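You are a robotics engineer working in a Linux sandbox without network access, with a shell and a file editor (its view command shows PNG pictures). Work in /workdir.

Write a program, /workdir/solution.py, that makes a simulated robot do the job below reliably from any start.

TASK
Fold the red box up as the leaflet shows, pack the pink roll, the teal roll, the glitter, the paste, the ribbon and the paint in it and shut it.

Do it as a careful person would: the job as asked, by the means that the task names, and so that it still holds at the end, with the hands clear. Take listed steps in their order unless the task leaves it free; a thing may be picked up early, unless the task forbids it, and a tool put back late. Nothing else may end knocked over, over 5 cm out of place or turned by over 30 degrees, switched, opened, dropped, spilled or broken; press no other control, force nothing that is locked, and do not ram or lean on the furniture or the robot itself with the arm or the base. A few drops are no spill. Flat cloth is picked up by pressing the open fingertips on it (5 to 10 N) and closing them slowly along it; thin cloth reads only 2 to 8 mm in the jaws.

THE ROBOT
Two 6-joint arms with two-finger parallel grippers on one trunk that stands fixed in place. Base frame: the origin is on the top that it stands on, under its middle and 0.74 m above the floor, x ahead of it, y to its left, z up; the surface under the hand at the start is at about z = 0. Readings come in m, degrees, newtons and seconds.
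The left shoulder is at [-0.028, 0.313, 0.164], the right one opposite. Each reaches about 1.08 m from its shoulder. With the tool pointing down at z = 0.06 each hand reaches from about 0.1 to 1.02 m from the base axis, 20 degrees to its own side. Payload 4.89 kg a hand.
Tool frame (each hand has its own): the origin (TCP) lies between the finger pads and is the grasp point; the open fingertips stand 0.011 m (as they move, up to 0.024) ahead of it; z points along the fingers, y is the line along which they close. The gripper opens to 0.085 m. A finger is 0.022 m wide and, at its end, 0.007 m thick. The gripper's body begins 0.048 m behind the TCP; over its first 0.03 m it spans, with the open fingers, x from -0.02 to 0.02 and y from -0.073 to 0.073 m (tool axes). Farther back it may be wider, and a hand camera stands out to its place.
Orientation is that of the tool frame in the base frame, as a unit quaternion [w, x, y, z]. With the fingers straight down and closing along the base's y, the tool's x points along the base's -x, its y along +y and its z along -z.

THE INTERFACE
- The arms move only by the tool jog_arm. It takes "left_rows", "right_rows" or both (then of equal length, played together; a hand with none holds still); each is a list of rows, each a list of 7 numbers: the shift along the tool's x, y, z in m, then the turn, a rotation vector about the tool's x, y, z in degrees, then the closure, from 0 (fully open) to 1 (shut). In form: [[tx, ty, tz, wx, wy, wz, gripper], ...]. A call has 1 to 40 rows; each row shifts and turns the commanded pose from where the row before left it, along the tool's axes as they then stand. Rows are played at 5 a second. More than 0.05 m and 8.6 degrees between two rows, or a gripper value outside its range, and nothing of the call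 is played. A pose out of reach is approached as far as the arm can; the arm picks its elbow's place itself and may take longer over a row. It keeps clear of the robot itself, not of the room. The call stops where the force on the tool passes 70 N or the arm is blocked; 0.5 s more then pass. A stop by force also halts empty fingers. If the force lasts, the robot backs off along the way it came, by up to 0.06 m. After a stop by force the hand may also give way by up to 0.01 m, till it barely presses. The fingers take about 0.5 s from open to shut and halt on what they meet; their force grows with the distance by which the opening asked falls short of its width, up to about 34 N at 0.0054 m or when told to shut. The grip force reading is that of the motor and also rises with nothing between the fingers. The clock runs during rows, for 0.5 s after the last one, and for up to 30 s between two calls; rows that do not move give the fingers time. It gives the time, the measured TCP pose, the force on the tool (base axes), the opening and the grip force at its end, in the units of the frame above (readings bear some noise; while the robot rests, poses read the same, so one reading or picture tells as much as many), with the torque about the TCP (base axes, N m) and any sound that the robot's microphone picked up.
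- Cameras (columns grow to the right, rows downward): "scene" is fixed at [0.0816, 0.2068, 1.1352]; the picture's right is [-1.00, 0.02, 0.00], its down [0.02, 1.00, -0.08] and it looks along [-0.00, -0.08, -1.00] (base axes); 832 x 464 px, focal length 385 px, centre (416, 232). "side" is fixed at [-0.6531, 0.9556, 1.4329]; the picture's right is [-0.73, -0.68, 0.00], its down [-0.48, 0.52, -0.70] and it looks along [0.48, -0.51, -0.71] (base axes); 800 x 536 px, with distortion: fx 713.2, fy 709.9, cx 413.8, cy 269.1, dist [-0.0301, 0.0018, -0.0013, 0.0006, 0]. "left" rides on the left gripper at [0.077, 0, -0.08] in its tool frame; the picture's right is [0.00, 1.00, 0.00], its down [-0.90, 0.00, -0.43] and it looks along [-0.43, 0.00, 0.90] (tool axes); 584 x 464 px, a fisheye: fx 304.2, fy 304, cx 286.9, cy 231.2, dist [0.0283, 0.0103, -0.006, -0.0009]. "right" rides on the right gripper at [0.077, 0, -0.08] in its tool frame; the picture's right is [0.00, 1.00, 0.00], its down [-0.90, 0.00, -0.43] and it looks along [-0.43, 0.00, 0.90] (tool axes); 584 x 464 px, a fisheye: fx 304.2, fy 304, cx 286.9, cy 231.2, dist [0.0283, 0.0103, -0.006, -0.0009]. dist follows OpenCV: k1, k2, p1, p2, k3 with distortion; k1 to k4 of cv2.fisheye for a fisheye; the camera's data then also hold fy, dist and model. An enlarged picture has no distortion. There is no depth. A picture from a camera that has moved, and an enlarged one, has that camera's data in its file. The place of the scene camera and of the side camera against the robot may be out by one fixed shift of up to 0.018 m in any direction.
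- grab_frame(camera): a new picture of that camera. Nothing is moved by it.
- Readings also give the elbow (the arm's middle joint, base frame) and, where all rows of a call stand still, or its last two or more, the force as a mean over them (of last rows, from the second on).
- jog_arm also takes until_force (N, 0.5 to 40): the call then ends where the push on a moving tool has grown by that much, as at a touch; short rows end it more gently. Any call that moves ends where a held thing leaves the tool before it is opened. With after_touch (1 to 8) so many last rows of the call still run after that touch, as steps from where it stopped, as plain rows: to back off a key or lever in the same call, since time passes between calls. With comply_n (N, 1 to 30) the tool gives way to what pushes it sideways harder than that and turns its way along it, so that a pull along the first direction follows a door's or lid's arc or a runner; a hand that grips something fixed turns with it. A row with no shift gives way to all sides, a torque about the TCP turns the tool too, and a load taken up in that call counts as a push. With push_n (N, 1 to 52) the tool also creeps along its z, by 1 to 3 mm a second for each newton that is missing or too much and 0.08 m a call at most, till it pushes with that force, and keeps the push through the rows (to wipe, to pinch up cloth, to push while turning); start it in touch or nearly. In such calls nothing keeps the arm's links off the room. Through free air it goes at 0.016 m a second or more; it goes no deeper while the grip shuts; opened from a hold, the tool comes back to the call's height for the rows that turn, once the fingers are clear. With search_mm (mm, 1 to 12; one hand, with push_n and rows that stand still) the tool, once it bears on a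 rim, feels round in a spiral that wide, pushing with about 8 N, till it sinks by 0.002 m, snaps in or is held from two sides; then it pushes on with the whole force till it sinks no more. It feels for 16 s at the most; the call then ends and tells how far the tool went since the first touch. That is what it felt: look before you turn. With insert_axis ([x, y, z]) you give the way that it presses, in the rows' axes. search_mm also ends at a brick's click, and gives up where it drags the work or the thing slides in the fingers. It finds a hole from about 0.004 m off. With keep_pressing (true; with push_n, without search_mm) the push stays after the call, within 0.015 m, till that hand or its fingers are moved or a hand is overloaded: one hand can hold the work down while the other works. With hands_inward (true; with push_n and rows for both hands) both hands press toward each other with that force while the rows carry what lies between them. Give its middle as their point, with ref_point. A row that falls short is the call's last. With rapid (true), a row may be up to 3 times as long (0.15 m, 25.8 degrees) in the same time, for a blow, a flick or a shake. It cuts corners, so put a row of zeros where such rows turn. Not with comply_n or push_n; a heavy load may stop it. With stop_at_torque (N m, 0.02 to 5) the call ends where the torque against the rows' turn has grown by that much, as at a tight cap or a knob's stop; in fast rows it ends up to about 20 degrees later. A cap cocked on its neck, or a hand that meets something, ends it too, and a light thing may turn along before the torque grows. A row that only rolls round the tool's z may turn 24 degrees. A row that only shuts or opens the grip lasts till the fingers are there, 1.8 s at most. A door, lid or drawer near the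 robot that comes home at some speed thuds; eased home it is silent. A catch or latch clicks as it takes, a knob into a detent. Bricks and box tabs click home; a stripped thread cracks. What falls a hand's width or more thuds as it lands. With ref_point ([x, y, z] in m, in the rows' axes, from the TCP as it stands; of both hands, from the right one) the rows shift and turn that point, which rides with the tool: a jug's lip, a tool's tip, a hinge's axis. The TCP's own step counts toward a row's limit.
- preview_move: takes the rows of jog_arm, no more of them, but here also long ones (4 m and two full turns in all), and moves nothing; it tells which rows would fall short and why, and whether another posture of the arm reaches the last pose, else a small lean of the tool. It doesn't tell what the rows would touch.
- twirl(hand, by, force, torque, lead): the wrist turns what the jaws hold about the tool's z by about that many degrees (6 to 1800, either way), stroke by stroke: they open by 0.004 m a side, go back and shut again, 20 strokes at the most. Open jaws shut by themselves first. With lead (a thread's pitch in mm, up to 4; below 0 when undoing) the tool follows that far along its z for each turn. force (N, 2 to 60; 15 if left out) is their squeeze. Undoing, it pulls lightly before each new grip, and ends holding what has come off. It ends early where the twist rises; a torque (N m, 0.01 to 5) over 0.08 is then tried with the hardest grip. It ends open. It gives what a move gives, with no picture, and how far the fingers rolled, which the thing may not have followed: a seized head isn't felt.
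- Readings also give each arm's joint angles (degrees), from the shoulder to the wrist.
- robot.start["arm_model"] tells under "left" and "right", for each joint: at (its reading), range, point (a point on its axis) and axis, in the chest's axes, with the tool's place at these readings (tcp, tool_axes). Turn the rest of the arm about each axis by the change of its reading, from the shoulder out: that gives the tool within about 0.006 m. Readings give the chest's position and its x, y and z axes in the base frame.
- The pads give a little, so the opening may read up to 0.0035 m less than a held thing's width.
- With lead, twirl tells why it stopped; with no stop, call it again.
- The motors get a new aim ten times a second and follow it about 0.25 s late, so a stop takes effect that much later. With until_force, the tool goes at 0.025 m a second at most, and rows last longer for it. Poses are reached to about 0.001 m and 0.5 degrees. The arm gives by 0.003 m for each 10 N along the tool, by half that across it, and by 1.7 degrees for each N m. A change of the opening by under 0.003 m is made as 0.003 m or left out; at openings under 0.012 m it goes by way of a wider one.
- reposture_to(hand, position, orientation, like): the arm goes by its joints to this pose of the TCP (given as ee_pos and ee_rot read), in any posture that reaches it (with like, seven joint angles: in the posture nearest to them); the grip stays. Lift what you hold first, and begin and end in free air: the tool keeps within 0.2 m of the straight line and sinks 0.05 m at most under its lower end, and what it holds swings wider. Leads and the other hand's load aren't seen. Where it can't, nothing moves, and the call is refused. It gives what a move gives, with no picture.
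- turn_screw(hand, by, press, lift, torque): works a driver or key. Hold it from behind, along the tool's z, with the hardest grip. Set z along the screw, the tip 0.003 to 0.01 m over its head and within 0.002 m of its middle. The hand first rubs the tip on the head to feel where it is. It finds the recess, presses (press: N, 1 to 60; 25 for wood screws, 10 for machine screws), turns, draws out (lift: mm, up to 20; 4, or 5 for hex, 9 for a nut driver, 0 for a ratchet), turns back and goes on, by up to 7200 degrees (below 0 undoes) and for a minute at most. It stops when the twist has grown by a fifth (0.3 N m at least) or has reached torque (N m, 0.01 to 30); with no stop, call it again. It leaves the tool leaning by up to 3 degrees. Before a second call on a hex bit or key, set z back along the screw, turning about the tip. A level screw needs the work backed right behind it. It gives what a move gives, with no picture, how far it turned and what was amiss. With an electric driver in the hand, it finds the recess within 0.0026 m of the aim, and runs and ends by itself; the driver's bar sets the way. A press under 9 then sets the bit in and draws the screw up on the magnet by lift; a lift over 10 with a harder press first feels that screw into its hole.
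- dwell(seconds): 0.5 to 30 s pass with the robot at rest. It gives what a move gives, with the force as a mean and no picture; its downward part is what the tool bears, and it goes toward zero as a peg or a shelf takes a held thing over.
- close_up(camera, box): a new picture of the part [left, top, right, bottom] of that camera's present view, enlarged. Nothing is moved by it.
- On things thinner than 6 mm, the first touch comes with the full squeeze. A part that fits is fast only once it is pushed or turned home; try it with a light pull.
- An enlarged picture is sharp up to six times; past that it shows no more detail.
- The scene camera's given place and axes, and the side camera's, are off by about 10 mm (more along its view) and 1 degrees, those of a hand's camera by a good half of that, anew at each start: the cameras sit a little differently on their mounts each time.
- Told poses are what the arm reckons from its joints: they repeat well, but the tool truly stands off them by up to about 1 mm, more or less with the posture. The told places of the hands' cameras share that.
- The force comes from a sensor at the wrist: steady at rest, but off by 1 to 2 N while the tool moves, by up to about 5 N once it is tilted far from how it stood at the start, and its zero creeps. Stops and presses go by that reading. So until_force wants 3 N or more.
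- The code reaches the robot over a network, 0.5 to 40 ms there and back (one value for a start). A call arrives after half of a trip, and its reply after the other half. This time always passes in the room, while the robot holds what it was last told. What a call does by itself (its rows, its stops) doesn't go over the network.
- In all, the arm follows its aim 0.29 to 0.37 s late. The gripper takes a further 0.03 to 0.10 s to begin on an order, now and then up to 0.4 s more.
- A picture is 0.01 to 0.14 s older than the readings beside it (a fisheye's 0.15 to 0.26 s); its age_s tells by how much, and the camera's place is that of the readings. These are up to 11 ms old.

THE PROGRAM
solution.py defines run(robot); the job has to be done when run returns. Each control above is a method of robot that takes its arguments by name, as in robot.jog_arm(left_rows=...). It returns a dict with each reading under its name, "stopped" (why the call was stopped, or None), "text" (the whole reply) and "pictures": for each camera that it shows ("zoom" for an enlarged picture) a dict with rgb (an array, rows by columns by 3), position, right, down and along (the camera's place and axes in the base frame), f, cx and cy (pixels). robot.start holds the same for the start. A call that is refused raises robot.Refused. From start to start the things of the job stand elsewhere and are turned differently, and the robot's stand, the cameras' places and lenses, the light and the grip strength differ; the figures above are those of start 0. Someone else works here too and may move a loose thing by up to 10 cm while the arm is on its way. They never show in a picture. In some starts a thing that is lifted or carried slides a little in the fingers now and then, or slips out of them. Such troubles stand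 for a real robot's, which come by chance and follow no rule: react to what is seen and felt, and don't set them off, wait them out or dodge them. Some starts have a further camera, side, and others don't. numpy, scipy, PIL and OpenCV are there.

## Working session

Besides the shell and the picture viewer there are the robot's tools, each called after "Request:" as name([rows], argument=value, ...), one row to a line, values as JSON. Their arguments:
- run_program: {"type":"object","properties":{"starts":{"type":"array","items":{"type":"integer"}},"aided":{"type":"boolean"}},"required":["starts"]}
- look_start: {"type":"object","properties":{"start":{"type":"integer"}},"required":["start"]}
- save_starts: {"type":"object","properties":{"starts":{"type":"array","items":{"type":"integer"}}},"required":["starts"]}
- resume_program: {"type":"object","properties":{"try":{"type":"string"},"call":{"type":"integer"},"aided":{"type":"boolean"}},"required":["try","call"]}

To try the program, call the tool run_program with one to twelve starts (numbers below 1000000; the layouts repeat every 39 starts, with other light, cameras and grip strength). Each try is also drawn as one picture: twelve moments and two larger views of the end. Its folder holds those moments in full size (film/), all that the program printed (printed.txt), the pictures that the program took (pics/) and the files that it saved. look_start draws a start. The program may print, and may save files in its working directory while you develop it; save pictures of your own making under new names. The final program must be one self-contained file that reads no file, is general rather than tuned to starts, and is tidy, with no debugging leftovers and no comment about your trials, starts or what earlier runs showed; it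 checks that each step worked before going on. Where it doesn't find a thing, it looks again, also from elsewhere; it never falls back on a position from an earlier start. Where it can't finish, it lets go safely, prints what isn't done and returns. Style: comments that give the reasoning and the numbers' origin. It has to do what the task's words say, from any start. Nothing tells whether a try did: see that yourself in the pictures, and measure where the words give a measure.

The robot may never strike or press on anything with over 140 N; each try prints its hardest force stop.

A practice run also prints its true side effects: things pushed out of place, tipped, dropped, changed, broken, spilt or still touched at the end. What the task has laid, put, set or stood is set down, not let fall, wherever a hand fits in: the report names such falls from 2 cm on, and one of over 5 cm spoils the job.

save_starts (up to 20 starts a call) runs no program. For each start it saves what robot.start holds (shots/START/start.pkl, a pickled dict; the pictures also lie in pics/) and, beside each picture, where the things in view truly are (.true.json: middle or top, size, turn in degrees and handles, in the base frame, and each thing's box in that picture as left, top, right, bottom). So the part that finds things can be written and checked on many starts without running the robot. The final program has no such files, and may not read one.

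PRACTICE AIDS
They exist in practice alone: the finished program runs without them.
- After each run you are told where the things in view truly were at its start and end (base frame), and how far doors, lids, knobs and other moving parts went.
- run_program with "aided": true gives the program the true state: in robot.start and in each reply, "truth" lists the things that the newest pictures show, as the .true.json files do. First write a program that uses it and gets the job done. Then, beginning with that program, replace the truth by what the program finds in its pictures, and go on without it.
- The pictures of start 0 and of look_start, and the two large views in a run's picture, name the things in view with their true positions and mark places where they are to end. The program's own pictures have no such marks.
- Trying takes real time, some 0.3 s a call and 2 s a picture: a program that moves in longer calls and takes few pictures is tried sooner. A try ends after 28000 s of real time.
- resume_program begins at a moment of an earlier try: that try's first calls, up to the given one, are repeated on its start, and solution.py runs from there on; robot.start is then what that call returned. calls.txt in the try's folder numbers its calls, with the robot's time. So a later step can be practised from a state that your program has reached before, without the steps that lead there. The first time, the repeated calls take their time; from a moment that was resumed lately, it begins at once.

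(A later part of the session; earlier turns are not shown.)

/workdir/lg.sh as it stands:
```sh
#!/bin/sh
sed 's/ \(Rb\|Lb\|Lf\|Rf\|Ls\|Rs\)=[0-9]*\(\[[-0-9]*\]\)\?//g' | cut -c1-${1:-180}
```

```bash
cd /workdir && cat p4_lid.py p6_run.py
```

```text
# ---------------------------------------------------------------- the lid
# Where the box is put for each part of the lid, so that the right hand's swing clears walls and shelf.
ALONG, ACROSS = dict(x=262, y=62, yaw=-8), dict(x=262, y=80, yaw=-84)
SHUT = {'back wall': 88, 'lid': 92, 'flap': 85, 'left back ear': 90, 'right back ear': 90}
AJAR = {'back wall': 86, 'lid': 75, 'flap': 90}      # the flap's edge stands on the front wall
# A lid at rest either has its flap at the front wall or has sprung far back.
LID_ANGLES = {'flap, lid, back wall': [(85, lid, 88) for lid in range(92, 70, -4)]
                                      + [(56, lid, wall) for lid in range(0, 60, 6) for wall in range(24, 64, 4)]}
ASIDE = pointing(-90, 28, -90)      # the right hand on the lid leans away from the left one
KEEPS = 0.586      # share of the angle that a crease keeps after it was held there


def pinch(shape, crease):
    """The right hand's pose on a wing or the flap. It comes in aslant to the crease, so that it stays
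    clear of the lid when the part is bent far over."""
    if crease == 'flap':
        at, along, slant = vec(280, -40, 0), Y, 42
    else:
        at, along, slant = vec(223, 110 * PANELS[crease][2][1], 0), X, 45
    z = -cos(slant) * along - sin(slant) * vec(*PANELS[crease][2], 0)
    return on_panel(shape, crease, at, np.c_[np.cross(Z, z), Z, z], 3).opened(0)


class Box(Tray):
    """Steps 7 to 9. The left hand holds the box by its front wall, the right one folds."""

    def handle(self):
        return self.finger((-68.3, 0, 18), pointing(90), 9)

    def take(self):
        if self.holding():
            return
        self.arms.travel(left=[self.handle().opened(30).moved(90 * Z)], right=self.right_aside())
        self.look(['left'])
        grip = self.handle().opened(30)
        self.arms.go('left', grip.moved(45 * Z), grip.slowly(15), grip.opened(0), rest=3)
        if not self.holding():
            raise Trouble('the front wall is not in the fingers')

    def let_go(self):
        if self.holding():
            loose = self.arms.aim['left'].opened(24)
            self.arms.go('left', loose, loose, loose, loose.moved(45 * Z).slowly(15), loose.moved(100 * Z))

    def right_aside(self):
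        aim = self.arms.aim['right']
        return [aim.moved(Z * max(0, 150 - aim.at[2])), Pose(vec(450, -260, 150), pointing(-40), 30)]

    def steer(self, count, pinched=None, **goal):
        """Lead the held box to the goal in so many rows; the right hand goes along with what it pinches."""
        shapes, grip = sweep(self.shape, count, **goal), self.arms.aim['left']
        was, there = (part[0] for part in frames(self.shape))
        floors = [(rots[0] @ was.T, shifts[0]) for rots, shifts in map(frames, shapes)]
        ways = {'left': [Pose(rot @ (grip.at - there) + shift, rot @ grip.axes) for rot, shift in floors]}
        if pinched:
            ways['right'] = [pinch(shape, pinched) for shape in shapes]
        self.arms.move(**ways)
        self.shape = shapes[-1]

    def carry(self, spot, pitch=0):
        self.take()
        if pitch or not self.stands_at(spot):
            way = max(np.hypot(self.shape['x'] - spot['x'], self.shape['y'] - spot['y']) / 12,
                      abs(self.shape['yaw'] - spot['yaw']) / 6, pitch / 5)
            self.steer(int(way) + 1, **spot, pitch=pitch)

    def fold_pinched(self, crease, peak):
        """Step 8 for one part. A lid that still lies flat is tipped up with the box, so that
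        a finger gets under it, and its back wall is raised first (step 7)."""
        arms, flat = self.arms, self.angle('back wall') < 20
        self.bring(spot := ALONG if crease == 'right wing' else ACROSS)
        self.carry(spot, 26 - self.angle('back wall') if flat else 0)

        def before():
            return pinch(self.shape, crease).opened(40 if flat else 30).backed(50)

        if flat:      # it droops under its own weight
            self.shape['back wall'] = self.angle('back wall') - 4
        arms.travel(right=[before().moved(20 * Z), before()])
        if not flat:
            self.look(unknown={'back wall': self.angle('back wall') + np.arange(-12, 13, 3)})
        arms.go('right', before(), before().backed(-50).slowly(15), pinch(self.shape, crease), rest=3)
        if not 1.5 < arms.measured('right').gap < 5:
            raise Trouble(f'the {crease} is not in the fingers')
        if flat:
            self.steer(6, crease, pitch=0, back_wall=26)
            self.steer(10, crease, back_wall=90)
            arms.wait(SETTLE - 1)
            self.steer(5, crease, back_wall=55)
        self.steer(20, crease, back_wall=40 if crease == 'flap' else 48, **{crease: peak})
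        arms.wait(SETTLE)
        self.steer(9, crease, back_wall=45, **{crease: peak * KEEPS})
        loose = arms.aim['right'].opened(16)
        arms.go('right', loose, loose, loose, loose.backed(42).slowly(15), rest=2)
        self.shape['lid'] = 5 * (crease == 'flap')      # the flap's moment gives this crease a slight set too
        self.look(unknown={'back wall': range(0, 64, 3), crease: np.arange(peak * KEEPS, -10, -6)})
        # Seen edge on, a part may seem steeper than a crease can keep it.
        self.shape[crease] = min(self.angle(crease), peak * KEEPS)

    def bring(self, spot):
        if not self.stands_at(spot):
            self.arms.travel(right=self.right_aside())
            self.carry(spot)

    def astride(self, wall, lid, flap, off=0):
        """The right hand, half open, astride the flap's crease: one fingertip on the flap and, from when the
        lid has come over far enough, the other on the lid. So neither needs friction to do its part."""
        gap, lean = 32, np.clip(145 - wall - lid, -16, 25)      # the wrist has no room to lean more
        down = gap * sin(min(35, 180 - lean - wall - lid)) - HALF
        tilt = wall + lid + flap + lean
        off += 7 * max(0, sin(tilt))      # at first it is the outer edge of the 7 mm tip that touches
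        shape = {**self.shape, 'back wall': wall, 'lid': lid, 'flap': flap}
        return on_panel(shape, 'flap', vec(PANELS['flap'][1][0] + down, -32, -HALF - off),
                        turn(Y, tilt) @ ASIDE, gap, (11, gap / 2))

    def tuck(self):
        """Lead the back wall up and the lid over, and bend the flap in past the front wall."""
        arms, idle = self.arms, self.arms.force('right')
        # The flap's edge passes the wall top with the lid at 162 degrees and has to be bent past 92 by then. It lags
        # the fingers by some 7 degrees; bent more than it must be, it would lose the spring that holds the lid.
        for bend in (111, 121, 131):
            keys = [(78, 27, 59), (86, 45, 72), (85, 60, 92), (85, 69, bend), (85, 77, bend), (86, 83, 96)]
            keys = [self.lid(), self.lid(), *[key for key in keys if sum(key[:2]) > self.lid_angle()]]
            arms.go('right', *[self.astride(*key) for key in through(keys, 3.5)], rest=2)
            self.shape.update(AJAR)
            if (arms.force('right') - idle)[2] < 12:      # 4 N if it slides in, over 20 if it stands on the wall
                return
        raise Trouble('the flap does not go in')

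    def shut(self):
        """Step 9. There is no latch: the flap's spring against the front wall is what keeps the lid shut."""
        arms = self.arms

        def holder():
            return self.finger((-68, 48, 55), pointing(172, 12, 140), corner=(-9, 0))

        def on_lid(z, lean=6, gap=0):
            return self.finger((-42, -32, z), turn(Y, lean) @ ASIDE, gap, (11, 0))

        def start():
            return on_lid(110) if tucked else self.astride(*self.lid(), 12)

        tucked = self.lid_angle() > 168
        if self.lid_angle() < 150:
            self.bring(ALONG)
        self.let_go()
        arms.travel(left=[holder().moved(50 * Z)], right=[*self.right_aside(), start().backed(40)])
        self.look(unknown={'back wall': self.angle('back wall') + np.arange(-9, 10, 3)})
        self.press({'left': holder()}, 28, right=[start().slowly(15)])
        if not tucked:
            self.tuck()
            # One fingertip stays on the lid while the other swings up over its edge; then they can shut.
            arms.go('right', on_lid(80, 22, 32).slowly(4), *[on_lid(80, 22)] * 3)
        # The lid bottoms some 4 mm below the rim, where flap and wings stand on the floor.
        arms.move(limit=25, right=[on_lid(75).slowly(5), on_lid(50.5).slowly(3)])
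        arms.wait(SETTLE)
        self.let_up(*HANDS)
        self.shape.update(SHUT)
        arms.travel(left=[self.finger((-30, 30, 220), pointing(172), 85)], right=[self.finger((40, -130, 150), pointing(-60, 28, -60))])
        self.look(unknown=LID_ANGLES)
        self.closed = self.lid_angle() > 175

    def lid(self):
        if self.lid_angle() > 150:      # the back wall is hidden then, but can only stand against the ears
            return [AJAR['back wall'], self.lid_angle() - AJAR['back wall'], AJAR['flap']]
        return [self.angle(crease) for crease in ('back wall', 'lid', 'flap')]

    def lid_angle(self):
        return self.angle('back wall') + self.angle('lid')


# ---------------------------------------------------------------- the job
def steps(job):
    """What is to be done, in the order of the leaflet and the task: its name, and the arguments of ensure."""
    def fold(crease, least, step, angles):
        return f'folding the {crease}', lambda: job.angle(crease) >= least, step, angles

    yield 'finding the box', lambda: job.calibrated, job.calibrate
    for side in HANDS:
        yield fold(side + ' side', 65, lambda: job.fold_side(side), {side + ' side': range(0, 95, 4)})
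    for side, end in (('left', 'front'), ('right', 'front'), ('right', 'back'), ('left', 'back')):
        yield fold(f'{side} {end} ear', 60, lambda: job.fold_ear(side, end), {f'{side} {end} ear': EAR_ANGLES})
    yield 'locking the front wall', lambda: job.locked, job.roll_front, FRONT_ANGLES, 6
    # The wings have to stay square to the lid; the flap has to flare, so that it will bear on the front wall.
    for crease, peak, least in (('right wing', 150, 70), ('left wing', 150, 70), ('flap', 100, 42)):
        yield fold(crease, least, lambda: job.fold_pinched(crease, peak), {'back wall': range(0, 64, 3), crease: np.arange(0, peak * KEEPS, 6)})
    # The second round finds nothing to do unless the last look into the box has missed a good.
    for name in 2 * [*GOODS]:
        yield f'packing the {name}', lambda: job.packed(name), lambda: job.pack(name), (), 8
    yield 'shutting the lid', lambda: job.closed, job.shut, LID_ANGLES


def run(robot):
    job, done = Job(robot), set()
    todo = steps(job)
    for name, *step in todo:
        try:
            job.ensure(*step)
            done.add(name)
        except (Trouble, robot.Refused) as trouble:
            print(f'Not done: {name} ({trouble})', *dict.fromkeys(rest[0] for rest in todo if rest[0] not in {name, *done}), sep=', ')
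            try:
                job.withdraw()
            except (Trouble, robot.Refused) as trouble:
                print('The hands could not be drawn back:', trouble)
            return
    print('The box is folded, packed and shut.')
```

```bash
cd /workdir && cat p5_goods.py; cat devlog.py; cat build.py
```

```text
# ---------------------------------------------------------------- the goods
class Good(NamedTuple):
    hue: tuple        # of its own colour, in degrees; none for white
    ring: tuple       # radii on its top between which that colour lies
    bare: tuple       # and between which it doesn't
    rim: tuple        # radii of the sharpest circles on its top; none for the oblong paint
    width: float      # across the fingers
    slot: tuple       # u and v of its place in the box, and the azimuth from there to the box's middle
    leans: tuple      # of the hand toward that middle, at which the wrist clears the leaflet


# Sizes in mm, measured in the pictures. The slots leave 6 mm between goods and fingers, and stay clear
# of flap and wings. The fingers are 28 mm thick at the walls' height, so they close along the nearest wall.
GOODS = {'pink roll': Good((308, 345), (9, 18), (30, 36), (21,), 42, (2, 57, -90), (0, 11, 21)),
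         'teal roll': Good((148, 188), (9, 18), (30, 36), (21,), 42, (2, -57, 90), (0, 11, 21)),
         'glitter': Good((215, 236), (17, 19), (0, 12), (15.5, 19.5), 39, (-36, 28, 0), (0, 11)),
         'paste': Good((), (15, 18), (0, 7), (19.5,), 39, (-36, -28, 0), (0, 11)),
         'ribbon': Good((37, 65), (8, 15), (30, 36), (20,), 40, (42, 31, 180), (0, 11, 21)),
         'paint': Good((255, 300), (9, 17), (30, 36), (), 46, (44, -27, 180), (11, 21))}
TALL = 18.5                        # all of them are about this high
BOARD, FLOOR = 8, 2 * HALF         # heights of the cork board and of the box's floor


class Spot(NamedTuple):
    at: np.ndarray        # middle of the underside
    yaw: float            # of the paint's long side


def on_circle(radius, count=24):
    angles = np.arange(count) * 360 / count
    return radius * np.c_[cos(angles), sin(angles), np.zeros(count)]


def colours(view, points):
    uv = view.project(points).astype(np.float32)
    return cv2.remap(view.rgb, uv, None, cv2.INTER_LINEAR) * view.inside(uv)[..., None]


def likeness(rgb, good):
    """For each pixel of a top view at 1 mm a pixel: how much it looks like the middle of this good, 0 to 1."""
    hue, tint, light = np.moveaxis(cv2.cvtColor(rgb, cv2.COLOR_RGB2HSV), -1, 0)
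    radius = np.hypot(*np.mgrid[-36:37, -36:37])

    def mean(image, inner, outer):
        ring = ((radius >= inner) & (radius <= outer)).astype(np.float32)
        return cv2.filter2D(image.astype(np.float32), -1, ring / ring.sum())

    if good.hue:
        own = (hue > good.hue[0]) & (hue < good.hue[1]) & (tint > (0.22 if good.rim else 0.1)) & (light > 30)
        return mean(cv2.dilate(np.uint8(own), None), *good.ring) - 2 * mean(own, *good.bare)
    # The table is pale too, but the paste is whiter than what lies round it, on every side, and bears dark print,
    # unless glare washes that out.
    level = cv2.GaussianBlur(np.log(rgb.min(2) + 10), (0, 0), 1.5)
    steps = [np.roll(level, np.int32(15 * way[:2]), (0, 1)) - np.roll(level, np.int32(24 * way[:2]), (0, 1)) for way in on_circle(1, 16)]
    printed = (mean(level, *good.ring) - mean(level, *good.bare) > 0.05) | (mean(light, *good.bare) > 190)
    return (np.clip(np.array(steps) / 0.15, -1, 1).mean(0) * mean((tint < 0.2) & (light > 60), *good.ring)) ** 3 * printed


def top_edge(good, yaw):
    """Points along the sharp outline of a good's top, and the way out at each."""
    if good.rim:
        return np.vstack([on_circle(radius) for radius in good.rim]), np.tile(on_circle(1), (len(good.rim), 1))
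    out = np.repeat(on_circle(1, 4), 6, 0)
    points = (out + np.cross(Z, out) * np.tile(np.linspace(-0.8, 0.8, 6), 4)[:, None]) * vec(23, 17, 0)
    return points @ turn(Z, yaw).T, out @ turn(Z, yaw).T


def find(view, good, near, reach, least):
    """Where this view shows the good within reach of a place, or None."""
    span = slice(-reach - 36, reach + 37)
    grid = np.stack(np.mgrid[span, span, :1], -1)[:, :, 0] + vec(*near[:2], BOARD + TALL)
    within = np.s_[36:-36, 36:-36]
    score = (likeness(colours(view, grid), good) * (grid[..., 0] > -30))[within]      # the table ends at x = -50
    if score.max() < least:
        return None
    top, eye = grid[within].reshape(-1, 3)[score.argmax()], view.eye()
    # What it stands on gives its height: cork is orange, card red, the table grey.
    hue, tint, _ = cv2.cvtColor(colours(view, (top - TALL * Z + on_circle(32))[None]), cv2.COLOR_RGB2HSV)[0].T
    cork, card = ((tint > 0.3) & (abs((hue - h + 180) % 360 - 180) < 11) for h in (27, 2))
    foot = BOARD if cork.mean() > 0.3 else FLOOR if card.mean() > 0.3 else 0
    top, yaw = eye + (top - eye) * (eye[2] - foot - TALL) / (eye[2] - top[2]), 0
    for step, yaws in ((1.5, np.arange(0, 180, 6)), (0.5, np.arange(-4, 5))):
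        middles = top + step * np.stack(np.mgrid[-4:5, -4:5, :1], -1).reshape(-1, 1, 3)
        yaws = [0] if good.rim else yaw + yaws
        sharpness = []
        for points, out in (top_edge(good, a) for a in yaws):
            inner, outer = (colours(view, middles + points + side * out) for side in (-1.5, 1.5))
            sharpness.append(np.sqrt(abs(inner - outer).sum(2) / (inner + outer + 10).sum(2)).sum(1))
        i, j = np.unravel_index(np.argmax(sharpness), np.shape(sharpness))
        top, yaw = middles[j, 0], yaws[i]
    return Spot(top - TALL * Z, yaw)


def around(good, spot, camera, lean, play=20):
    """The fingers round a good, 3 mm above what it stands on. They lean only about their closing line."""
    axes = pointing(camera, lean, camera)
    pad = spot.at + Z * (3 + 11 * abs(sin(lean)) + 5)      # the place on the pads 5 mm from their tips
    return Pose(pad - axes[:, 2] * (tip_ahead(good.width) - 5), axes, good.width + play)


# The right arm waits turned far to the left, or its shoulder would overhang the goods.
WAITING = Pose(vec(474, -15, 320), pointing(-130, 25, 142))
ABOVE = 75 * Z      # from a grip up to where the good clears the walls
NEAR = 28 * Z       # and to where the fingertips just clear the other goods


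class Job(Box):
    """The left hand packs the goods."""

    def __init__(self, robot):
        super().__init__(robot)
        self.spots = {}

    def on_floor(self, u, v):
        return vec(self.shape['x'], self.shape['y'], FLOOR) + turn(Z, self.shape['yaw']) @ vec(u, v, 0)

    def slot(self, name):
        return Spot(self.on_floor(*GOODS[name].slot[:2]), 0)

    def packed(self, name):
        return name in self.spots and np.linalg.norm((self.spots[name].at - self.slot(name).at)[:2]) < 12

    def clear(self):
        """The way up for the left hand, if it is still among the things."""
        aim = self.arms.aim['left']
        return [aim.moved(Z * (95 - aim.at[2])).slowly(23)] if aim.at[2] < 75 else []

    def spy(self, pose, names, near, reach):
        self.arms.travel(left=[*self.clear(), pose], right=[WAITING])
        view = self.view('left')
        for name in names:
            # Goods in full view score 0.85 and more, other things under 0.45. One that is half hidden
            # is placed badly, and so must not replace what is known.
            if spot := find(view, GOODS[name], near, reach, 0.92 if name in self.spots else 0.6):
                self.spots[name] = spot

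    def seek(self, name):
        """Look over the table for all goods whose places are not known, from further places if this one is missing."""
        for at, camera in ((vec(180, -40, 265), 182), (vec(125, -65, 270), 42), (vec(210, 70, 260), 0)):
            if name not in self.spots:
                self.spy(Pose(at, pointing(camera), 85), GOODS.keys() - self.spots.keys(), vec(190, -60), 280)
        if name not in self.spots:
            raise Trouble(f'the {name} is not to be seen')

    def inspect(self, name):
        """Look into the box with the camera right above it, for this good and for those packed before."""
        axes = pointing(azimuth(self.arms.aim['left'].axes[:, 0]))
        names = [name, *filter(self.packed, GOODS)]
        self.spots = {n: spot for n, spot in self.spots.items() if n not in names}
        self.spy(Pose(self.on_floor(0, 0) + 130 * Z - 50 * axes[:, 0], axes, 70), names, self.on_floor(0, 0), 100)

    def grip_for(self, name):
        """The camera's azimuth, the lean and the fingers' play with the most room for picking this good up.

        In the box the hand may lean only toward the middle, which settles the camera's azimuth there."""
        good, spot = GOODS[name], self.spots[name]
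        card = place(frames(self.shape), EDGE_OF, EDGE_AT)
        card = np.vstack([card] + [card[EDGE_OF == 0] + z * Z for z in (17, 34)])      # edges, and the walls' faces
        things = np.vstack([np.c_[card, 0 * card[:, 0]]] + [[*(s.at + 12 * Z), 24] for n, s in self.spots.items() if n != name])
        options = []
        for camera in np.arange(-45, 290, 15) if good.rim else (spot.yaw + vec(90, 270) + 50) % 360 - 50:
            for lean, way in [(sign * lean, way) for lean in good.leans for sign, way in ((1, 0), (-1, 180))]:
                pose = around(good, spot, camera, lean)
                reach = min(30, *(clearance({'left': p, 'right': WAITING}) for p in (pose, pose.moved(ABOVE))))
                laid = (self.shape['yaw'] + good.slot[2] + way + 50) % 360 - 50
                for play in (20, 9):
                    fingers = np.array([[*pose.at + pose.axes @ vec(0, side * ((good.width + play) / 2 + out), ahead), 11]
                                        for side in (1, -1) for out, ahead in ((-2, 10), (8, -10), (20, -30))])
                    worth = min(reach, 4 * between(fingers, things)) + play - abs(lean) / 4 - abs(laid - camera) / 30
                    options.append((worth, camera, lean, play, laid))
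        return max(options)[1:]

    def gripping(self, name):
        return self.arms.aim['left'].gap == 0 and abs(self.arms.measured('left').gap - GOODS[name].width + 1) < 5

    def set_down(self, name, grip):
        loose = grip.opened(GOODS[name].width + 7)
        self.arms.go('left', grip.moved(ABOVE).slowly(25), grip.moved(NEAR).slowly(21), grip.moved(4 * Z).slowly(8),
                     grip.moved(-Z).slowly(2.5), grip, loose, loose, loose, loose.moved(30 * Z).slowly(15), loose.moved(ABOVE))

    def pack(self, name):
        arms, good = self.arms, GOODS[name]
        self.bring(ALONG)
        self.let_go()
        self.seek(name)
        if self.packed(name):
            return
        camera, lean, play, laid = self.grip_for(name)
        planned = {n: spot for n, spot in self.spots.items() if not self.packed(n)}
        grip = around(good, self.spots.pop(name), camera, lean, play)
        arms.travel(left=[*self.clear(), grip.moved(ABOVE)], right=[WAITING])
        # The last look is from close by; glare and the hand's shadow are gone from a second place.
        for pose in (grip.moved(NEAR).slowly(20), grip.moved(ABOVE + 30 * Z - 45 * grip.axes[:, 0])):
            if name not in self.spots:
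                self.spy(pose, planned, planned[name].at, 120)
        if name not in self.spots:
            return
        twist = (self.spots[name].yaw - planned[name].yaw + 90) % 180 - 90
        if abs(twist) > 10 or any(np.linalg.norm(self.spots[n].at - planned[n].at) > 15 for n in planned):
            return      # something was moved meanwhile, so the grip needs a new plan
        grip = around(good, self.spots.pop(name), camera + twist, lean, play)
        arms.move(limit=5, left=[grip.moved(NEAR), grip.slowly(2.5)])      # just above the force sensor's error
        arms.go('left', grip.opened(0), rest=2)
        if not self.gripping(name):
            return arms.go('left', grip, grip, grip.moved(ABOVE).slowly(23))
        try:
            arms.go('left', grip.opened(0).moved(ABOVE).slowly(23),
                    around(good, self.slot(name), laid, lean).opened(0).moved(ABOVE).slowly(25), rest=2)
            self.look()
            if not self.stands_at(ALONG) or not self.gripping(name):
                raise Trouble(f'the box has moved or the {name} is lost')
            self.set_down(name, around(good, self.slot(name), laid, lean).opened(0))
        except Trouble:
            if self.gripping(name):      # back to where it came from, so that the hand is free
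                arms.go('left', *self.clear())
                self.set_down(name, grip.opened(0))
            raise
        self.inspect(name)
# ---- development only
import sys as _sys, pickle as _pickle, builtins as _b, os as _os
_SHORT={'left side':'Ls','right side':'Rs','right back ear':'Rb','left back ear':'Lb','right front ear':'Rf','left front ear':'Lf','front wall':'F','wall top':'T','inner wall':'I','back wall':'B','lid':'Lid','flap':'Fl','right wing':'Rw','left wing':'Lw'}
_LOG=open('log.txt','w'); _TRUTH={}; _CALLS=[0]
def log(*a): _b.print(*a,file=_LOG,flush=True)
def _fm(v): return '('+' '.join('%.1f'%x for x in v)+')'
def _where():
    f=_sys._getframe(2)
    while f.f_code.co_name in('go','move','wait','look','_move','note','<listcomp>','begin','track','let_up','travel','steer','spy','set_down'): f=f.f_back
    return '%s:%d'%(f.f_code.co_name,f.f_lineno)
_note0=Arms.note
def _note(self,reply):
    self.reply=reply; _CALLS[0]+=1; s=_JOB[0].shape; R=turn(Z,s['yaw']); out=[]
    for h in HANDS:
        m=self.measured(h); f=self.force(h); tip=m.at+m.axes[:,2]*tip_ahead(m.gap)
        out.append('%s%s F%s w%.1f'%(h[0],_fm((tip-vec(s['x'],s['y'],0))@R),_fm(f@R),m.gap))
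    ex=[l for l in reply['text'].split('head pan')[-1].split('\n')[1:] if 'stops so far' not in l and 'joints allow' not in l and not l.startswith(('left_','right_','chest','time')) and not l.startswith('stopped in') and l.strip()]
    log('#%d %.0fs'%(_CALLS[0],reply['time']),_where(),' | '.join(out),' / '.join(ex)[:120],('STOP '+reply['stopped'][:100]) if reply['stopped'] else '')
    _note0(self,reply)
Arms.note=_note
def _view(self,hand):
    r=self.robot.grab_frame(camera=hand); _CALLS[0]+=1; _RAW[0]=r.get('truth') or []
    for t in r.get('truth') or []: _TRUTH[t['name'].replace('red box ','').replace('lid wing','wing').replace('lid flap','flap')+('%d'%(len([k for k in _TRUTH if k.startswith('roll')])) if t['name']=='roll' else '')]=t
    if _sys._getframe(1).f_code.co_name not in('gauge','look','<listcomp>','survey','calibrate','seek','spy'): log('  #%d SEE'%_CALLS[0],hand,' '.join('%s=%.0f'%(k,_TRUTH[n]['now']) for n,k in _SHORT.items() if n in _TRUTH)); _TRUTH.clear()
    return View(r['pictures'][hand],self.cameras[hand])
Tray.view=_view
_fit0=fit; _AGREE=[0,0]
def fit(*a,**k):
    r=_fit0(*a,**k); _AGREE[:]=r[1],r[0]; return r
_track0=Tray.track
def _track(self,views,unknown=(),*a,**k):
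    ok=_track0(self,views,unknown,*a,**k); s=self.shape; b=_TRUTH.get('red box')
    log('  #%d LOOK'%_CALLS[0],_where(),'ok' if ok else 'BAD',_AGREE[0],'%.2f'%np.concatenate([v.clashes(_AGREE[1],10) for v in views]).mean(),'%.1f %.1f %.1f'%(s['x'],s['y'],s['yaw']),'[%.0f %.0f %.0f]'%(b['centre'][0]*1000,b['centre'][1]*1000,b['yaw']+90) if b else '',
        ' '.join('%s=%.0f%s'%(k,s.get(n,0),'[%.0f]'%_TRUTH[n]['now'] if n in _TRUTH else '') for n,k in _SHORT.items() if n in ', '.join(unknown).split(', ') or s.get(n) or abs(_TRUTH.get(n,{}).get('now',0))>2))
    _TRUTH.clear(); _pickle.dump((s,{h:(c.gain,c.mount) for h,c in self.cameras.items()},self.arms.aim and {h:tuple(p) for h,p in self.arms.aim.items()}),open('state_%d.pkl'%_CALLS[0],'wb'))
    return ok
Tray.track=_track
_gauge0=Tray.gauge
def _gauge(self,hand,crease,angles):
    _gauge0(self,hand,crease,angles); s=self.shape
    log('  #%d LOOK'%_CALLS[0],_where(),'gauge',' '.join('%s=%.0f%s'%(k,s.get(n,0),'[%.0f]'%_TRUTH[n]['now'] if n in _TRUTH else '') for n,k in _SHORT.items() if s.get(n) or abs(_TRUTH.get(n,{}).get('now',0))>2))
    _TRUTH.clear(); _pickle.dump((s,{h:(c.gain,c.mount) for h,c in self.cameras.items()},{h:tuple(p) for h,p in self.arms.aim.items()}),open('state_%d.pkl'%_CALLS[0],'wb'))
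Tray.gauge=_gauge
_JOB=[None]; _init0=Tray.__init__
def _init(self,robot): _JOB[0]=self; _init0(self,robot)
Tray.__init__=_init
def resumed(cls,robot,start,calls,state=None,shape=None):
    """a job in the middle of an earlier try"""
    _CALLS[0]=calls; r=robot.start
    if 'left_ee_pos' not in r or 'left_grip_width' not in r: r=robot.dwell(seconds=0.5); _CALLS[0]+=1
    class P:
        def __getattr__(s,k): return getattr(robot,k)
    p=P(); p.start=dict(r,pictures=_pickle.load(open('/workdir/shots/%d/start.pkl'%(start%39),'rb'))['pictures']); j=cls(p)
    for h in HANDS:
        if j.arms.aim[h].gap<11: j.arms.aim[h]=j.arms.aim[h].opened(0)
    if state:
        j.shape,c,aim=_pickle.load(open('/workdir/runs/'+state,'rb'))
        for h in HANDS: j.cameras[h].gain,j.cameras[h].mount=c[h]
    else:
        for h,m in _pickle.load(open('/workdir/mount1.pkl','rb')).items(): j.cameras[h].mount=m
    if shape: j.shape={**j.shape,**shape}
    return j
def truth(j,cams=('left',)):
    for c in cams:
        r=j.robot.grab_frame(camera=c); _CALLS[0]+=1
        for t in r.get('truth') or []: _TRUTH[t['name'].replace('red box ','').replace('lid wing','wing').replace('lid flap','flap')]=t
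    b=_TRUTH.get('red box')
    log('     #%d TRUE'%_CALLS[0],'[%.0f %.0f %.0f]'%(b['centre'][0]*1000,b['centre'][1]*1000,b['yaw']+90) if b else '',' '.join('%s=%.0f'%(k,_TRUTH[n]['now']) for n,k in _SHORT.items() if n in _TRUTH and abs(_TRUTH[n]['now'])>1)); _TRUTH.clear()
def at_state(cls,robot,run,call,keep=()):
    j=resumed(cls,robot,int(run.split('start')[1]),call,'%s/state_%d.pkl'%(run,call))
    for h in keep: j.arms.aim[h]=Pose(*_pickle.load(open('/workdir/runs/%s/state_%d.pkl'%(run,call),'rb'))[2][h])
    return j

if 'find' in globals():
    _find0=find; _RAW=[[]]; _like0=likeness; _SC=[0]
    def likeness(*a): _SC[0]=_like0(*a); return _SC[0]
    def find(view,good,near,reach,least):
        s=_find0(view,good,near,reach,least); n=next(n for n in GOODS if GOODS[n]==good)
        T=[vec(*t['centre'])*1000 for t in _RAW[0] if t['name']==n.split()[-1]]
        log('   FIND',n,'%.2f'%_SC[0][36:-36,36:-36].max(),s and _fm([*s.at,s.yaw]),'true',[_fm(t) for t in T]); return s

_print0=_b.print
def print(*a,**k): log("PRINT",*a); _print0(*a,**k)
"""build.py [tail]: join the parts (and a development tail) into solution.py"""
import sys,glob
def source(): return ''.join(open(f).read() for f in sorted(glob.glob('/workdir/p[0-9]_*.py')))
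if __name__=='__main__':
    s=source()
    if len(sys.argv)>1: s+='\n\n'+open('/workdir/devlog.py').read()+'\n'+open(sys.argv[1]).read()
    open('/workdir/solution.py','w').write(s)
```

```bash
cd /workdir && grep -n "PRINT\|STOP" runs/054_start53/log.txt | cut -c1-260; echo; grep -n "PRINT\|STOP" runs/054_start55/log.txt | cut -c1-260; echo; grep -n "PRINT\|STOP" runs/054_start46/log.txt | cut -c1-260
```

```text
114:PRINT trying again: the front wall is not in the fingers
116:PRINT trying again: an arm was stopped: it fell short
190:#203 480s pack:1272 l(-157.6 -230.0 11.3) F(0.4 0.1 2.0) w62.4 | r(227.9 -51.7 289.0) F(-0.5 -0.6 -1.3) w0.0  STOP stopped in row 13 (left hand): the force on the tool changed by as much as was asked; the commanded 
191:PRINT trying again: an arm was stopped: stopped in row 13 (left hand): the force on the tool changed by as much as was asked; the commanded pose now lies on the row's line, as far along as the tool got
210:PRINT trying again: the box has moved or the pink roll is lost
229:PRINT trying again: the box has moved or the pink roll is lost
248:PRINT trying again: the box has moved or the pink roll is lost
267:PRINT trying again: the box has moved or the pink roll is lost
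286:PRINT trying again: the box has moved or the pink roll is lost
305:PRINT trying again: the box has moved or the pink roll is lost
324:PRINT trying again: the box has moved or the pink roll is lost
325:PRINT Not done: packing the pink roll (it did not work in 8 tries) packing the teal roll packing the glitter packing the paste packing the ribbon packing the paint shutting the lid

133:PRINT trying again: the box is not as it should be
259:#247 544s pack:1272 l(59.3 -32.7 16.8) F(-0.1 0.5 0.9) w55.2 | r(227.5 -52.9 299.0) F(0.6 -0.0 0.5) w0.0  STOP stopped in row 12 (left hand): the force on the tool changed by as much as was asked; the commanded 
260:PRINT trying again: an arm was stopped: stopped in row 12 (left hand): the force on the tool changed by as much as was asked; the commanded pose now lies on the row's line, as far along as the tool got
269:#257 579s tuck:1023 l(-76.2 49.0 54.0) F(-2.7 1.3 2.6) w0.0 | r(-22.4 -23.6 134.3) F(0.6 -5.4 8.1) w35.5  STOP stopped in row 33 (right hand): the force on the tool passed its limit at 73 N (the readings are fro
270:PRINT trying again: an arm was stopped: stopped in row 33 (right hand): the force on the tool passed its limit at 73 N (the readings are from after the stop); the commanded pose is now the measured one
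272:#259 585s survey:612 l(-23.1 -8.2 195.9) F(-0.6 0.4 -0.9) w85.0 | r(153.7 -178.8 190.1) F(-1.0 1.7 0.7) w3.1  STOP stopped in row 9 (right hand): the held thing left the tool; the commanded pose is now the measured 
273:PRINT trying again: an arm was stopped: stopped in row 9 (right hand): the held thing left the tool; the commanded pose is now the measured one
283:PRINT trying again: the box is not as it should be
291:PRINT trying again: the box is not as it should be
292:PRINT Not done: shutting the lid (it did not work in 4 tries)

9:#11 18s to_bench:689 l(43.8 -58.2 2.9) F(0.2 0.0 2.1) w0.0 | r(243.4 -59.1 5.8) F(1.3 0.4 2.4) w0.0  STOP stopped in row 6 (left hand): the force on the tool passed its limit at 70 N (the readings are from 
10:PRINT trying again: an arm was stopped: stopped in row 6 (left hand): the force on the tool passed its limit at 70 N (the readings are from after the stop); the commanded pose is now the measured one
123:PRINT trying again: the inner wall is not under the finger
139:PRINT trying again: the inner wall is not under the finger
149:PRINT trying again: an arm was stopped: it fell short
159:#179 401s roll_front:873 l(-51.8 9.8 53.7) F(-2.0 1.5 11.5) w0.4 | r(42.4 27.0 8.4) F(0.1 2.2 0.0) w0.0  STOP stopped in row 8 (left hand): the force on the tool passed its limit at 72 N (the readings are from 
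160:PRINT trying again: an arm was stopped: stopped in row 8 (left hand): the force on the tool passed its limit at 72 N (the readings are from after the stop); the commanded pose is now the measured one
338:PRINT The box is folded, packed and shut.
```

View /workdir/runs/054_start55/film.png

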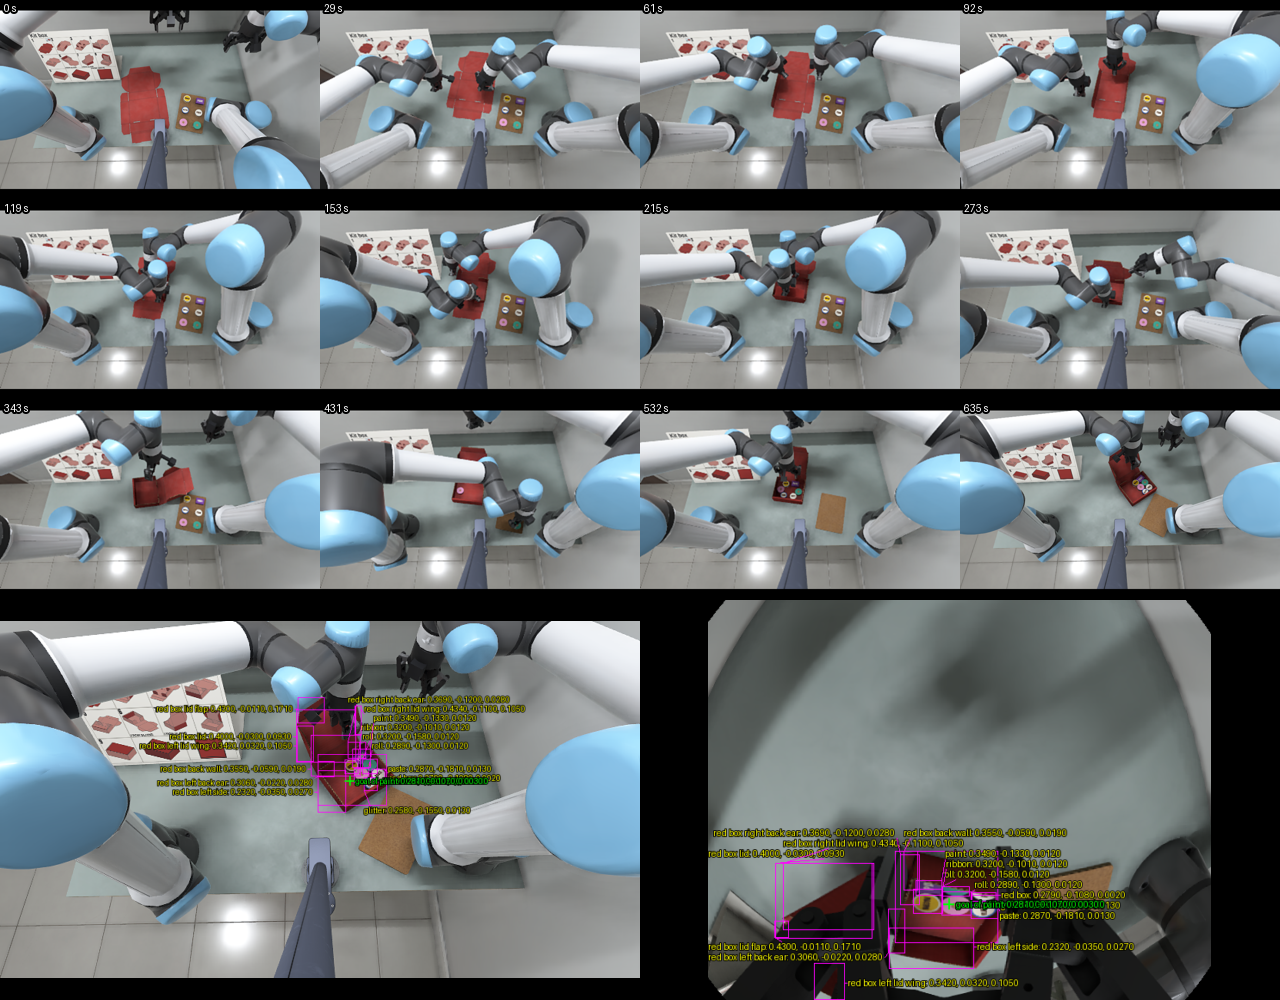

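```bash
cd /workdir && sed -n '120,150p;252,295p' runs/054_start55/log.txt | ./lg.sh 230
```

```text
  #138 LOOK fold_pinched:995 ok 127 0.00 263.5 66.8 -8.3 [264 63 -8] F=90[90] T=81[81] I=99[99] B=36 Rw=72[85]
#139 296s bring:1001 l(-67.9 -5.0 17.9) F(-0.2 1.0 1.7) w9.6 | r(231.4 -296.9 128.5) F(0.1 1.1 0.0) w30.0  
#140 300s carry:964 l(-24.0 78.2 17.9) F(-1.1 -0.2 3.2) w9.6 | r(231.4 -297.0 128.5) F(0.2 1.0 -0.3) w30.0  
#141 305s fold_pinched:978 l(-68.6 -4.0 17.9) F(0.2 -0.7 0.0) w9.6 | r(223.0 145.3 113.6) F(-1.0 -0.1 -0.1) w30.0  
  #143 LOOK fold_pinched:980 ok 105 0.02 257.8 80.4 -84.0 [259 80 -84] F=90[90] T=81[81] I=99[99] B=38 Rw=77
#144 309s fold_pinched:981 l(-67.8 0.1 17.8) F(-0.2 -0.7 0.1) w9.6 | r(191.1 109.3 96.9) F(-0.2 0.5 0.5) w2.9  
#145 314s fold_pinched:989 l(-68.2 -0.3 18.0) F(-1.4 -4.6 3.0) w9.6 | r(163.6 57.5 125.2) F(0.6 2.8 3.2) w3.1  
#146 318s fold_pinched:990 l(-68.2 -0.1 17.9) F(-1.5 -4.1 2.9) w9.6 | r(163.7 57.4 125.1) F(0.7 2.1 3.1) w3.1  
#147 321s fold_pinched:991 l(-68.2 0.5 17.6) F(-1.4 -1.1 0.3) w9.6 | r(159.3 82.1 130.0) F(1.2 1.1 2.4) w2.9  
#148 324s fold_pinched:993 l(-67.8 0.7 17.6) F(-0.1 -0.3 1.8) w9.6 | r(158.7 83.3 171.4) F(0.0 0.0 0.3) w16.1  
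  #150 LOOK fold_pinched:995 ok 179 0.00 258.2 80.6 -84.0 [260 81 -84] F=90[90] T=81[81] I=99[99] B=37 Rw=85 Lw=88[86]
#151 331s fold_pinched:978 l(-67.8 0.4 17.5) F(0.2 -0.3 0.7) w9.6 | r(266.3 -2.9 147.6) F(-0.6 -0.0 -0.3) w30.0  
  #153 LOOK fold_pinched:980 BAD 109 0.09 258.2 80.6 -84.0 [260 81 -84] F=90[90] T=81[81] I=99[99] B=37 Fl=0[-9] Rw=85 Lw=88
PRINT trying again: the box is not as it should be
#154 335s draw_back:645 l(-67.9 -0.4 116.0) F(-0.1 -0.4 -1.1) w23.5 | r(291.2 31.5 166.4) F(-1.4 -0.3 -1.1) w43.9  
#155 343s survey:612 l(61.9 6.0 228.4) F(-0.0 -0.2 -0.6) w85.0 | r(357.9 154.1 218.3) F(-0.4 -0.3 -0.2) w0.0  
  #156 LOOK survey:615 ok 168 0.00 259.5 81.3 -84.2 [260 81 -84] F=90 T=81[79] I=99 B=38[38] Fl=-12[-9] Rw=85[85] Lw=86[86]
#157 353s take:932 l(-68.3 1.7 107.3) F(0.6 -0.2 0.1) w30.0 | r(358.2 154.0 128.7) F(-0.7 0.9 0.7) w30.0  
  #158 LOOK take:933 ok 84 0.00 258.1 81.1 -83.7 [260 81 -84] F=90[90] T=81[79] I=99[100] B=38 Fl=-12 Rw=85 Lw=86
#159 356s take:935 l(-68.1 1.5 16.6) F(0.2 -0.0 0.2) w9.6 | r(359.5 152.7 128.7) F(-0.3 0.7 0.6) w30.0  
#160 362s fold_pinched:978 l(-68.0 1.5 16.6) F(0.1 -0.0 0.3) w9.6 | r(269.8 -3.0 140.9) F(-1.4 0.7 -0.6) w30.0  
  #162 LOOK fold_pinched:980 ok 104 0.00 259.5 81.3 -83.9 [259 81 -84] F=90[90] T=81[79] I=99[101] B=38 Fl=-12[-9] Rw=84 Lw=85
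#163 366s fold_pinched:981 l(-68.0 -0.1 16.6) F(0.3 -0.2 0.2) w9.1 | r(238.2 -41.1 127.4) F(-0.4 0.6 -0.7) w3.1  
#164 370s fold_pinched:989 l(-67.6 -0.2 16.6) F(1.4 -1.1 3.0) w9.6 | r(193.8 -40.9 136.2) F(-0.4 4.7 -1.6) w3.1  
#165 375s fold_pinched:990 l(-67.6 -0.3 16.5) F(1.3 -1.3 3.1) w9.1 | r(193.6 -41.1 136.2) F(-0.7 4.4 -2.0) w3.1  
#166 378s fold_pinched:991 l(-67.9 -0.2 16.5) F(0.3 -0.4 2.7) w9.1 | r(195.8 -41.2 156.2) F(-0.1 2.4 -1.9) w2.9  
#167 380s fold_pinched:993 l(-67.9 0.1 16.5) F(0.4 -0.4 1.6) w9.1 | r(189.5 -10.1 183.2) F(0.8 1.8 -1.6) w16.1  
  #169 LOOK fold_pinched:995 ok 103 0.00 258.7 81.1 -84.0 [259 81 -84] F=90[90] T=81[79] I=99[101] B=41 Lid=1 Fl=53[56] Rw=89 Lw=86
#170 388s bring:1001 l(-68.1 0.7 16.4) F(0.3 -0.7 1.9) w9.1 | r(359.0 153.3 128.6) F(-0.9 0.8 0.1) w30.0  
#171 391s carry:964 l(2.8 -64.5 16.6) F(-0.7 0.2 0.1) w9.6 | r(359.0 153.3 128.6) F(-0.9 0.6 0.0) w30.0  
#172 394s let_go:942 l(-67.5 0.1 116.7) F(0.1 0.3 -0.4) w24.5 | r(229.7 -292.7 128.6) F(0.3 1.0 0.3) w30.0  
   FIND teal roll 1.00 (260.9 5.5 3.0 0.0) true ['(281.0 113.0 12.0)', '(262.0 6.0 12.0)']
   FIND glitter 1.00 (240.0 94.5 3.0 0.0) true ['(241.0 95.0 13.0)']
   FIND paste 1.00 (232.2 37.9 3.0 0.0) true ['(233.0 38.0 13.0)']
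   FIND ribbon 0.95 (317.5 82.7 3.0 0.0) true ['(318.0 83.0 12.0)']
#244 539s pack:1261 l(57.9 -31.2 82.3) F(-0.3 0.7 -0.4) w54.7 | r(227.5 -52.9 299.0) F(0.5 0.1 0.4) w0.0  
#245 540s pack:1265 l(58.0 -31.2 35.2) F(-0.4 0.2 -0.3) w54.7 | r(227.5 -53.0 299.0) F(0.6 -0.1 0.3) w0.0  
   FIND paint 0.88 (315.7 24.2 3.0 79.0) true ['(316.0 25.0 12.0)']
#247 544s pack:1272 l(59.3 -32.7 16.8) F(-0.1 0.5 0.9) w55.2 | r(227.5 -52.9 299.0) F(0.6 -0.0 0.5) w0.0  STOP stopped in row 12 (left hand): the force on the tool changed by as much as was asked; the commanded 
PRINT trying again: an arm was stopped: stopped in row 12 (left hand): the force on the tool changed by as much as was asked; the commanded pose now lies on the row's line, as far along as the tool got
#248 547s draw_back:645 l(49.9 -31.7 125.1) F(-0.3 0.2 -1.1) w69.1 | r(227.5 -52.9 299.0) F(0.6 -0.0 0.3) w0.0  
#249 555s survey:612 l(14.0 -41.4 230.3) F(-0.2 0.3 -0.4) w85.0 | r(230.5 -293.7 216.6) F(0.0 0.6 0.8) w0.0  
  #250 LOOK survey:615 ok 185 0.00 269.4 59.3 -9.7 [270 59 -9] F=90[90] T=81[78] I=99[101] B=36[37] Lid=-0[-0] Fl=56 Rw=81[85] Lw=85[86]
#251 561s seek:1211 l(-70.8 -112.4 255.2) F(-0.3 0.5 -0.2) w85.0 | r(223.2 -43.8 298.6) F(1.3 -0.1 0.7) w0.0  
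   FIND paint 0.93 (314.3 23.5 3.0 80.0) true ['(316.0 25.0 12.0)']
#253 568s shut:1046 l(-77.2 49.0 103.6) F(-0.5 -0.2 -0.7) w0.0 | r(270.7 -41.1 158.6) F(-1.3 0.7 0.1) w32.9  
  #255 LOOK shut:1047 ok 253 0.02 270.9 60.1 -9.4 [270 59 -9] F=90[90] T=81[78] I=99[101] B=37 Lid=1[-0] Fl=55[56] Rw=82[85] Lw=86
#256 572s press:697 l(-75.8 49.0 53.2) F(-3.8 4.6 22.0) w0.0 | r(253.6 -22.6 128.5) F(-1.4 1.1 0.2) w32.9  
#257 579s tuck:1023 l(-76.2 49.0 54.0) F(-2.7 1.3 2.6) w0.0 | r(-22.4 -23.6 134.3) F(0.6 -5.4 8.1) w35.5  STOP stopped in row 33 (right hand): the force on the tool passed its limit at 73 N (the readings are fro
PRINT trying again: an arm was stopped: stopped in row 33 (right hand): the force on the tool passed its limit at 73 N (the readings are from after the stop); the commanded pose is now the measured one
#258 582s draw_back:645 l(-80.2 52.3 116.0) F(-0.1 -0.0 -1.3) w0.0 | r(-29.1 -35.3 153.9) F(-1.0 0.7 1.0) w49.2  
#259 585s survey:612 l(-23.1 -8.2 195.9) F(-0.6 0.4 -0.9) w85.0 | r(153.7 -178.8 190.1) F(-1.0 1.7 0.7) w3.1  STOP stopped in row 9 (right hand): the held thing left the tool; the commanded pose is now the measured 
PRINT trying again: an arm was stopped: stopped in row 9 (right hand): the held thing left the tool; the commanded pose is now the measured one
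#260 588s draw_back:645 l(-26.0 -6.2 240.9) F(-0.3 0.1 -0.6) w85.0 | r(151.3 -185.4 234.3) F(-0.2 1.0 -0.5) w16.8  
#261 590s survey:612 l(5.4 -40.3 230.3) F(-0.4 0.5 -0.2) w85.0 | r(228.6 -287.0 216.1) F(-0.3 1.2 1.0) w0.0  
  #262 LOOK survey:615 BAD 9 0.17 434.9 -45.9 -27.4 [282 -115 28] F=90 T=81[78] I=99 B=37 Lid=1[19] Fl=55[27] Rw=82[76] Lw=86[86]
  #262 LOOK survey:615 BAD 1 0.22 270.9 60.1 -9.4  F=90 T=81 I=99 B=37 Lid=1 Fl=55 Rw=82 Lw=86
#263 600s survey:612 l(-21.1 -124.8 259.8) F(-0.3 0.7 -0.3) w85.0 | r(228.6 -286.9 216.1) F(-0.1 1.3 0.9) w0.0  
  #264 LOOK survey:615 ok 95 0.07 432.2 -37.1 26.0 [282 -115 28] F=90 T=81[78] I=99[101] B=108 Lid=62[19] Fl=81[27] Rw=82[76] Lw=86[86]
  #264 LOOK survey:615 BAD 0 0.13 270.9 60.1 -9.4  F=90 T=81 I=99 B=37 Lid=1 Fl=55 Rw=82 Lw=86
#265 611s shut:1046 l(-76.6 49.1 103.3) F(-0.3 0.6 -0.3) w0.0 | r(-38.3 -41.1 150.3) F(0.0 0.8 0.2) w0.0  
  #267 LOOK shut:1047 BAD 31 0.10 432.2 -37.1 26.0 [279 -108 33] F=90 T=81 I=99 B=108[42] Lid=62[18] Fl=81[27] Rw=82[81] Lw=86[86]
PRINT trying again: the box is not as it should be
#268 615s draw_back:645 l(-80.7 52.3 127.4) F(-0.1 0.3 -1.0) w0.0 | r(-35.4 -52.8 171.7) F(-0.3 1.2 0.6) w0.0  
#269 618s survey:612 l(-121.1 122.4 229.7) F(0.0 -0.1 -0.7) w85.0 | r(-81.7 -208.1 216.3) F(0.1 0.7 0.8) w0.0  
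  #270 LOOK survey:615 ok 65 0.06 532.8 -74.6 88.5 [279 -108 33] F=90 T=81[78] I=99 B=113[42] Lid=86[18] Fl=85[27] Rw=82[81] Lw=86[86]
  #270 LOOK survey:615 ok 97 0.07 411.1 -23.6 32.6  F=90 T=81 I=99 B=66 Lid=43 Fl=56 Rw=82 Lw=86
#271 627s bring:1001 l(-95.6 112.8 229.6) F(0.0 -0.1 -0.5) w85.0 | r(-95.0 -219.8 127.0) F(1.1 0.1 0.9) w30.0  
#272 632s take:932 l(-68.9 0.4 107.6) F(-0.5 0.8 0.0) w29.5 | r(-94.9 -219.9 127.0) F(1.4 -0.1 0.9) w30.0  
  #273 LOOK take:933 BAD 15 0.06 411.1 -23.6 32.6 [279 -108 33] F=90 T=81 I=99 B=66[42] Lid=43[18] Fl=56[27] Rw=82[81] Lw=86[86]
PRINT trying again: the box is not as it should be
PRINT Not done: shutting the lid (it did not work in 4 tries)
#274 635s draw_back:645 l(-68.7 0.3 154.5) F(-0.1 0.6 -0.8) w43.7 | r(-95.1 -219.9 173.3) F(0.5 0.3 0.4) w43.9  
```

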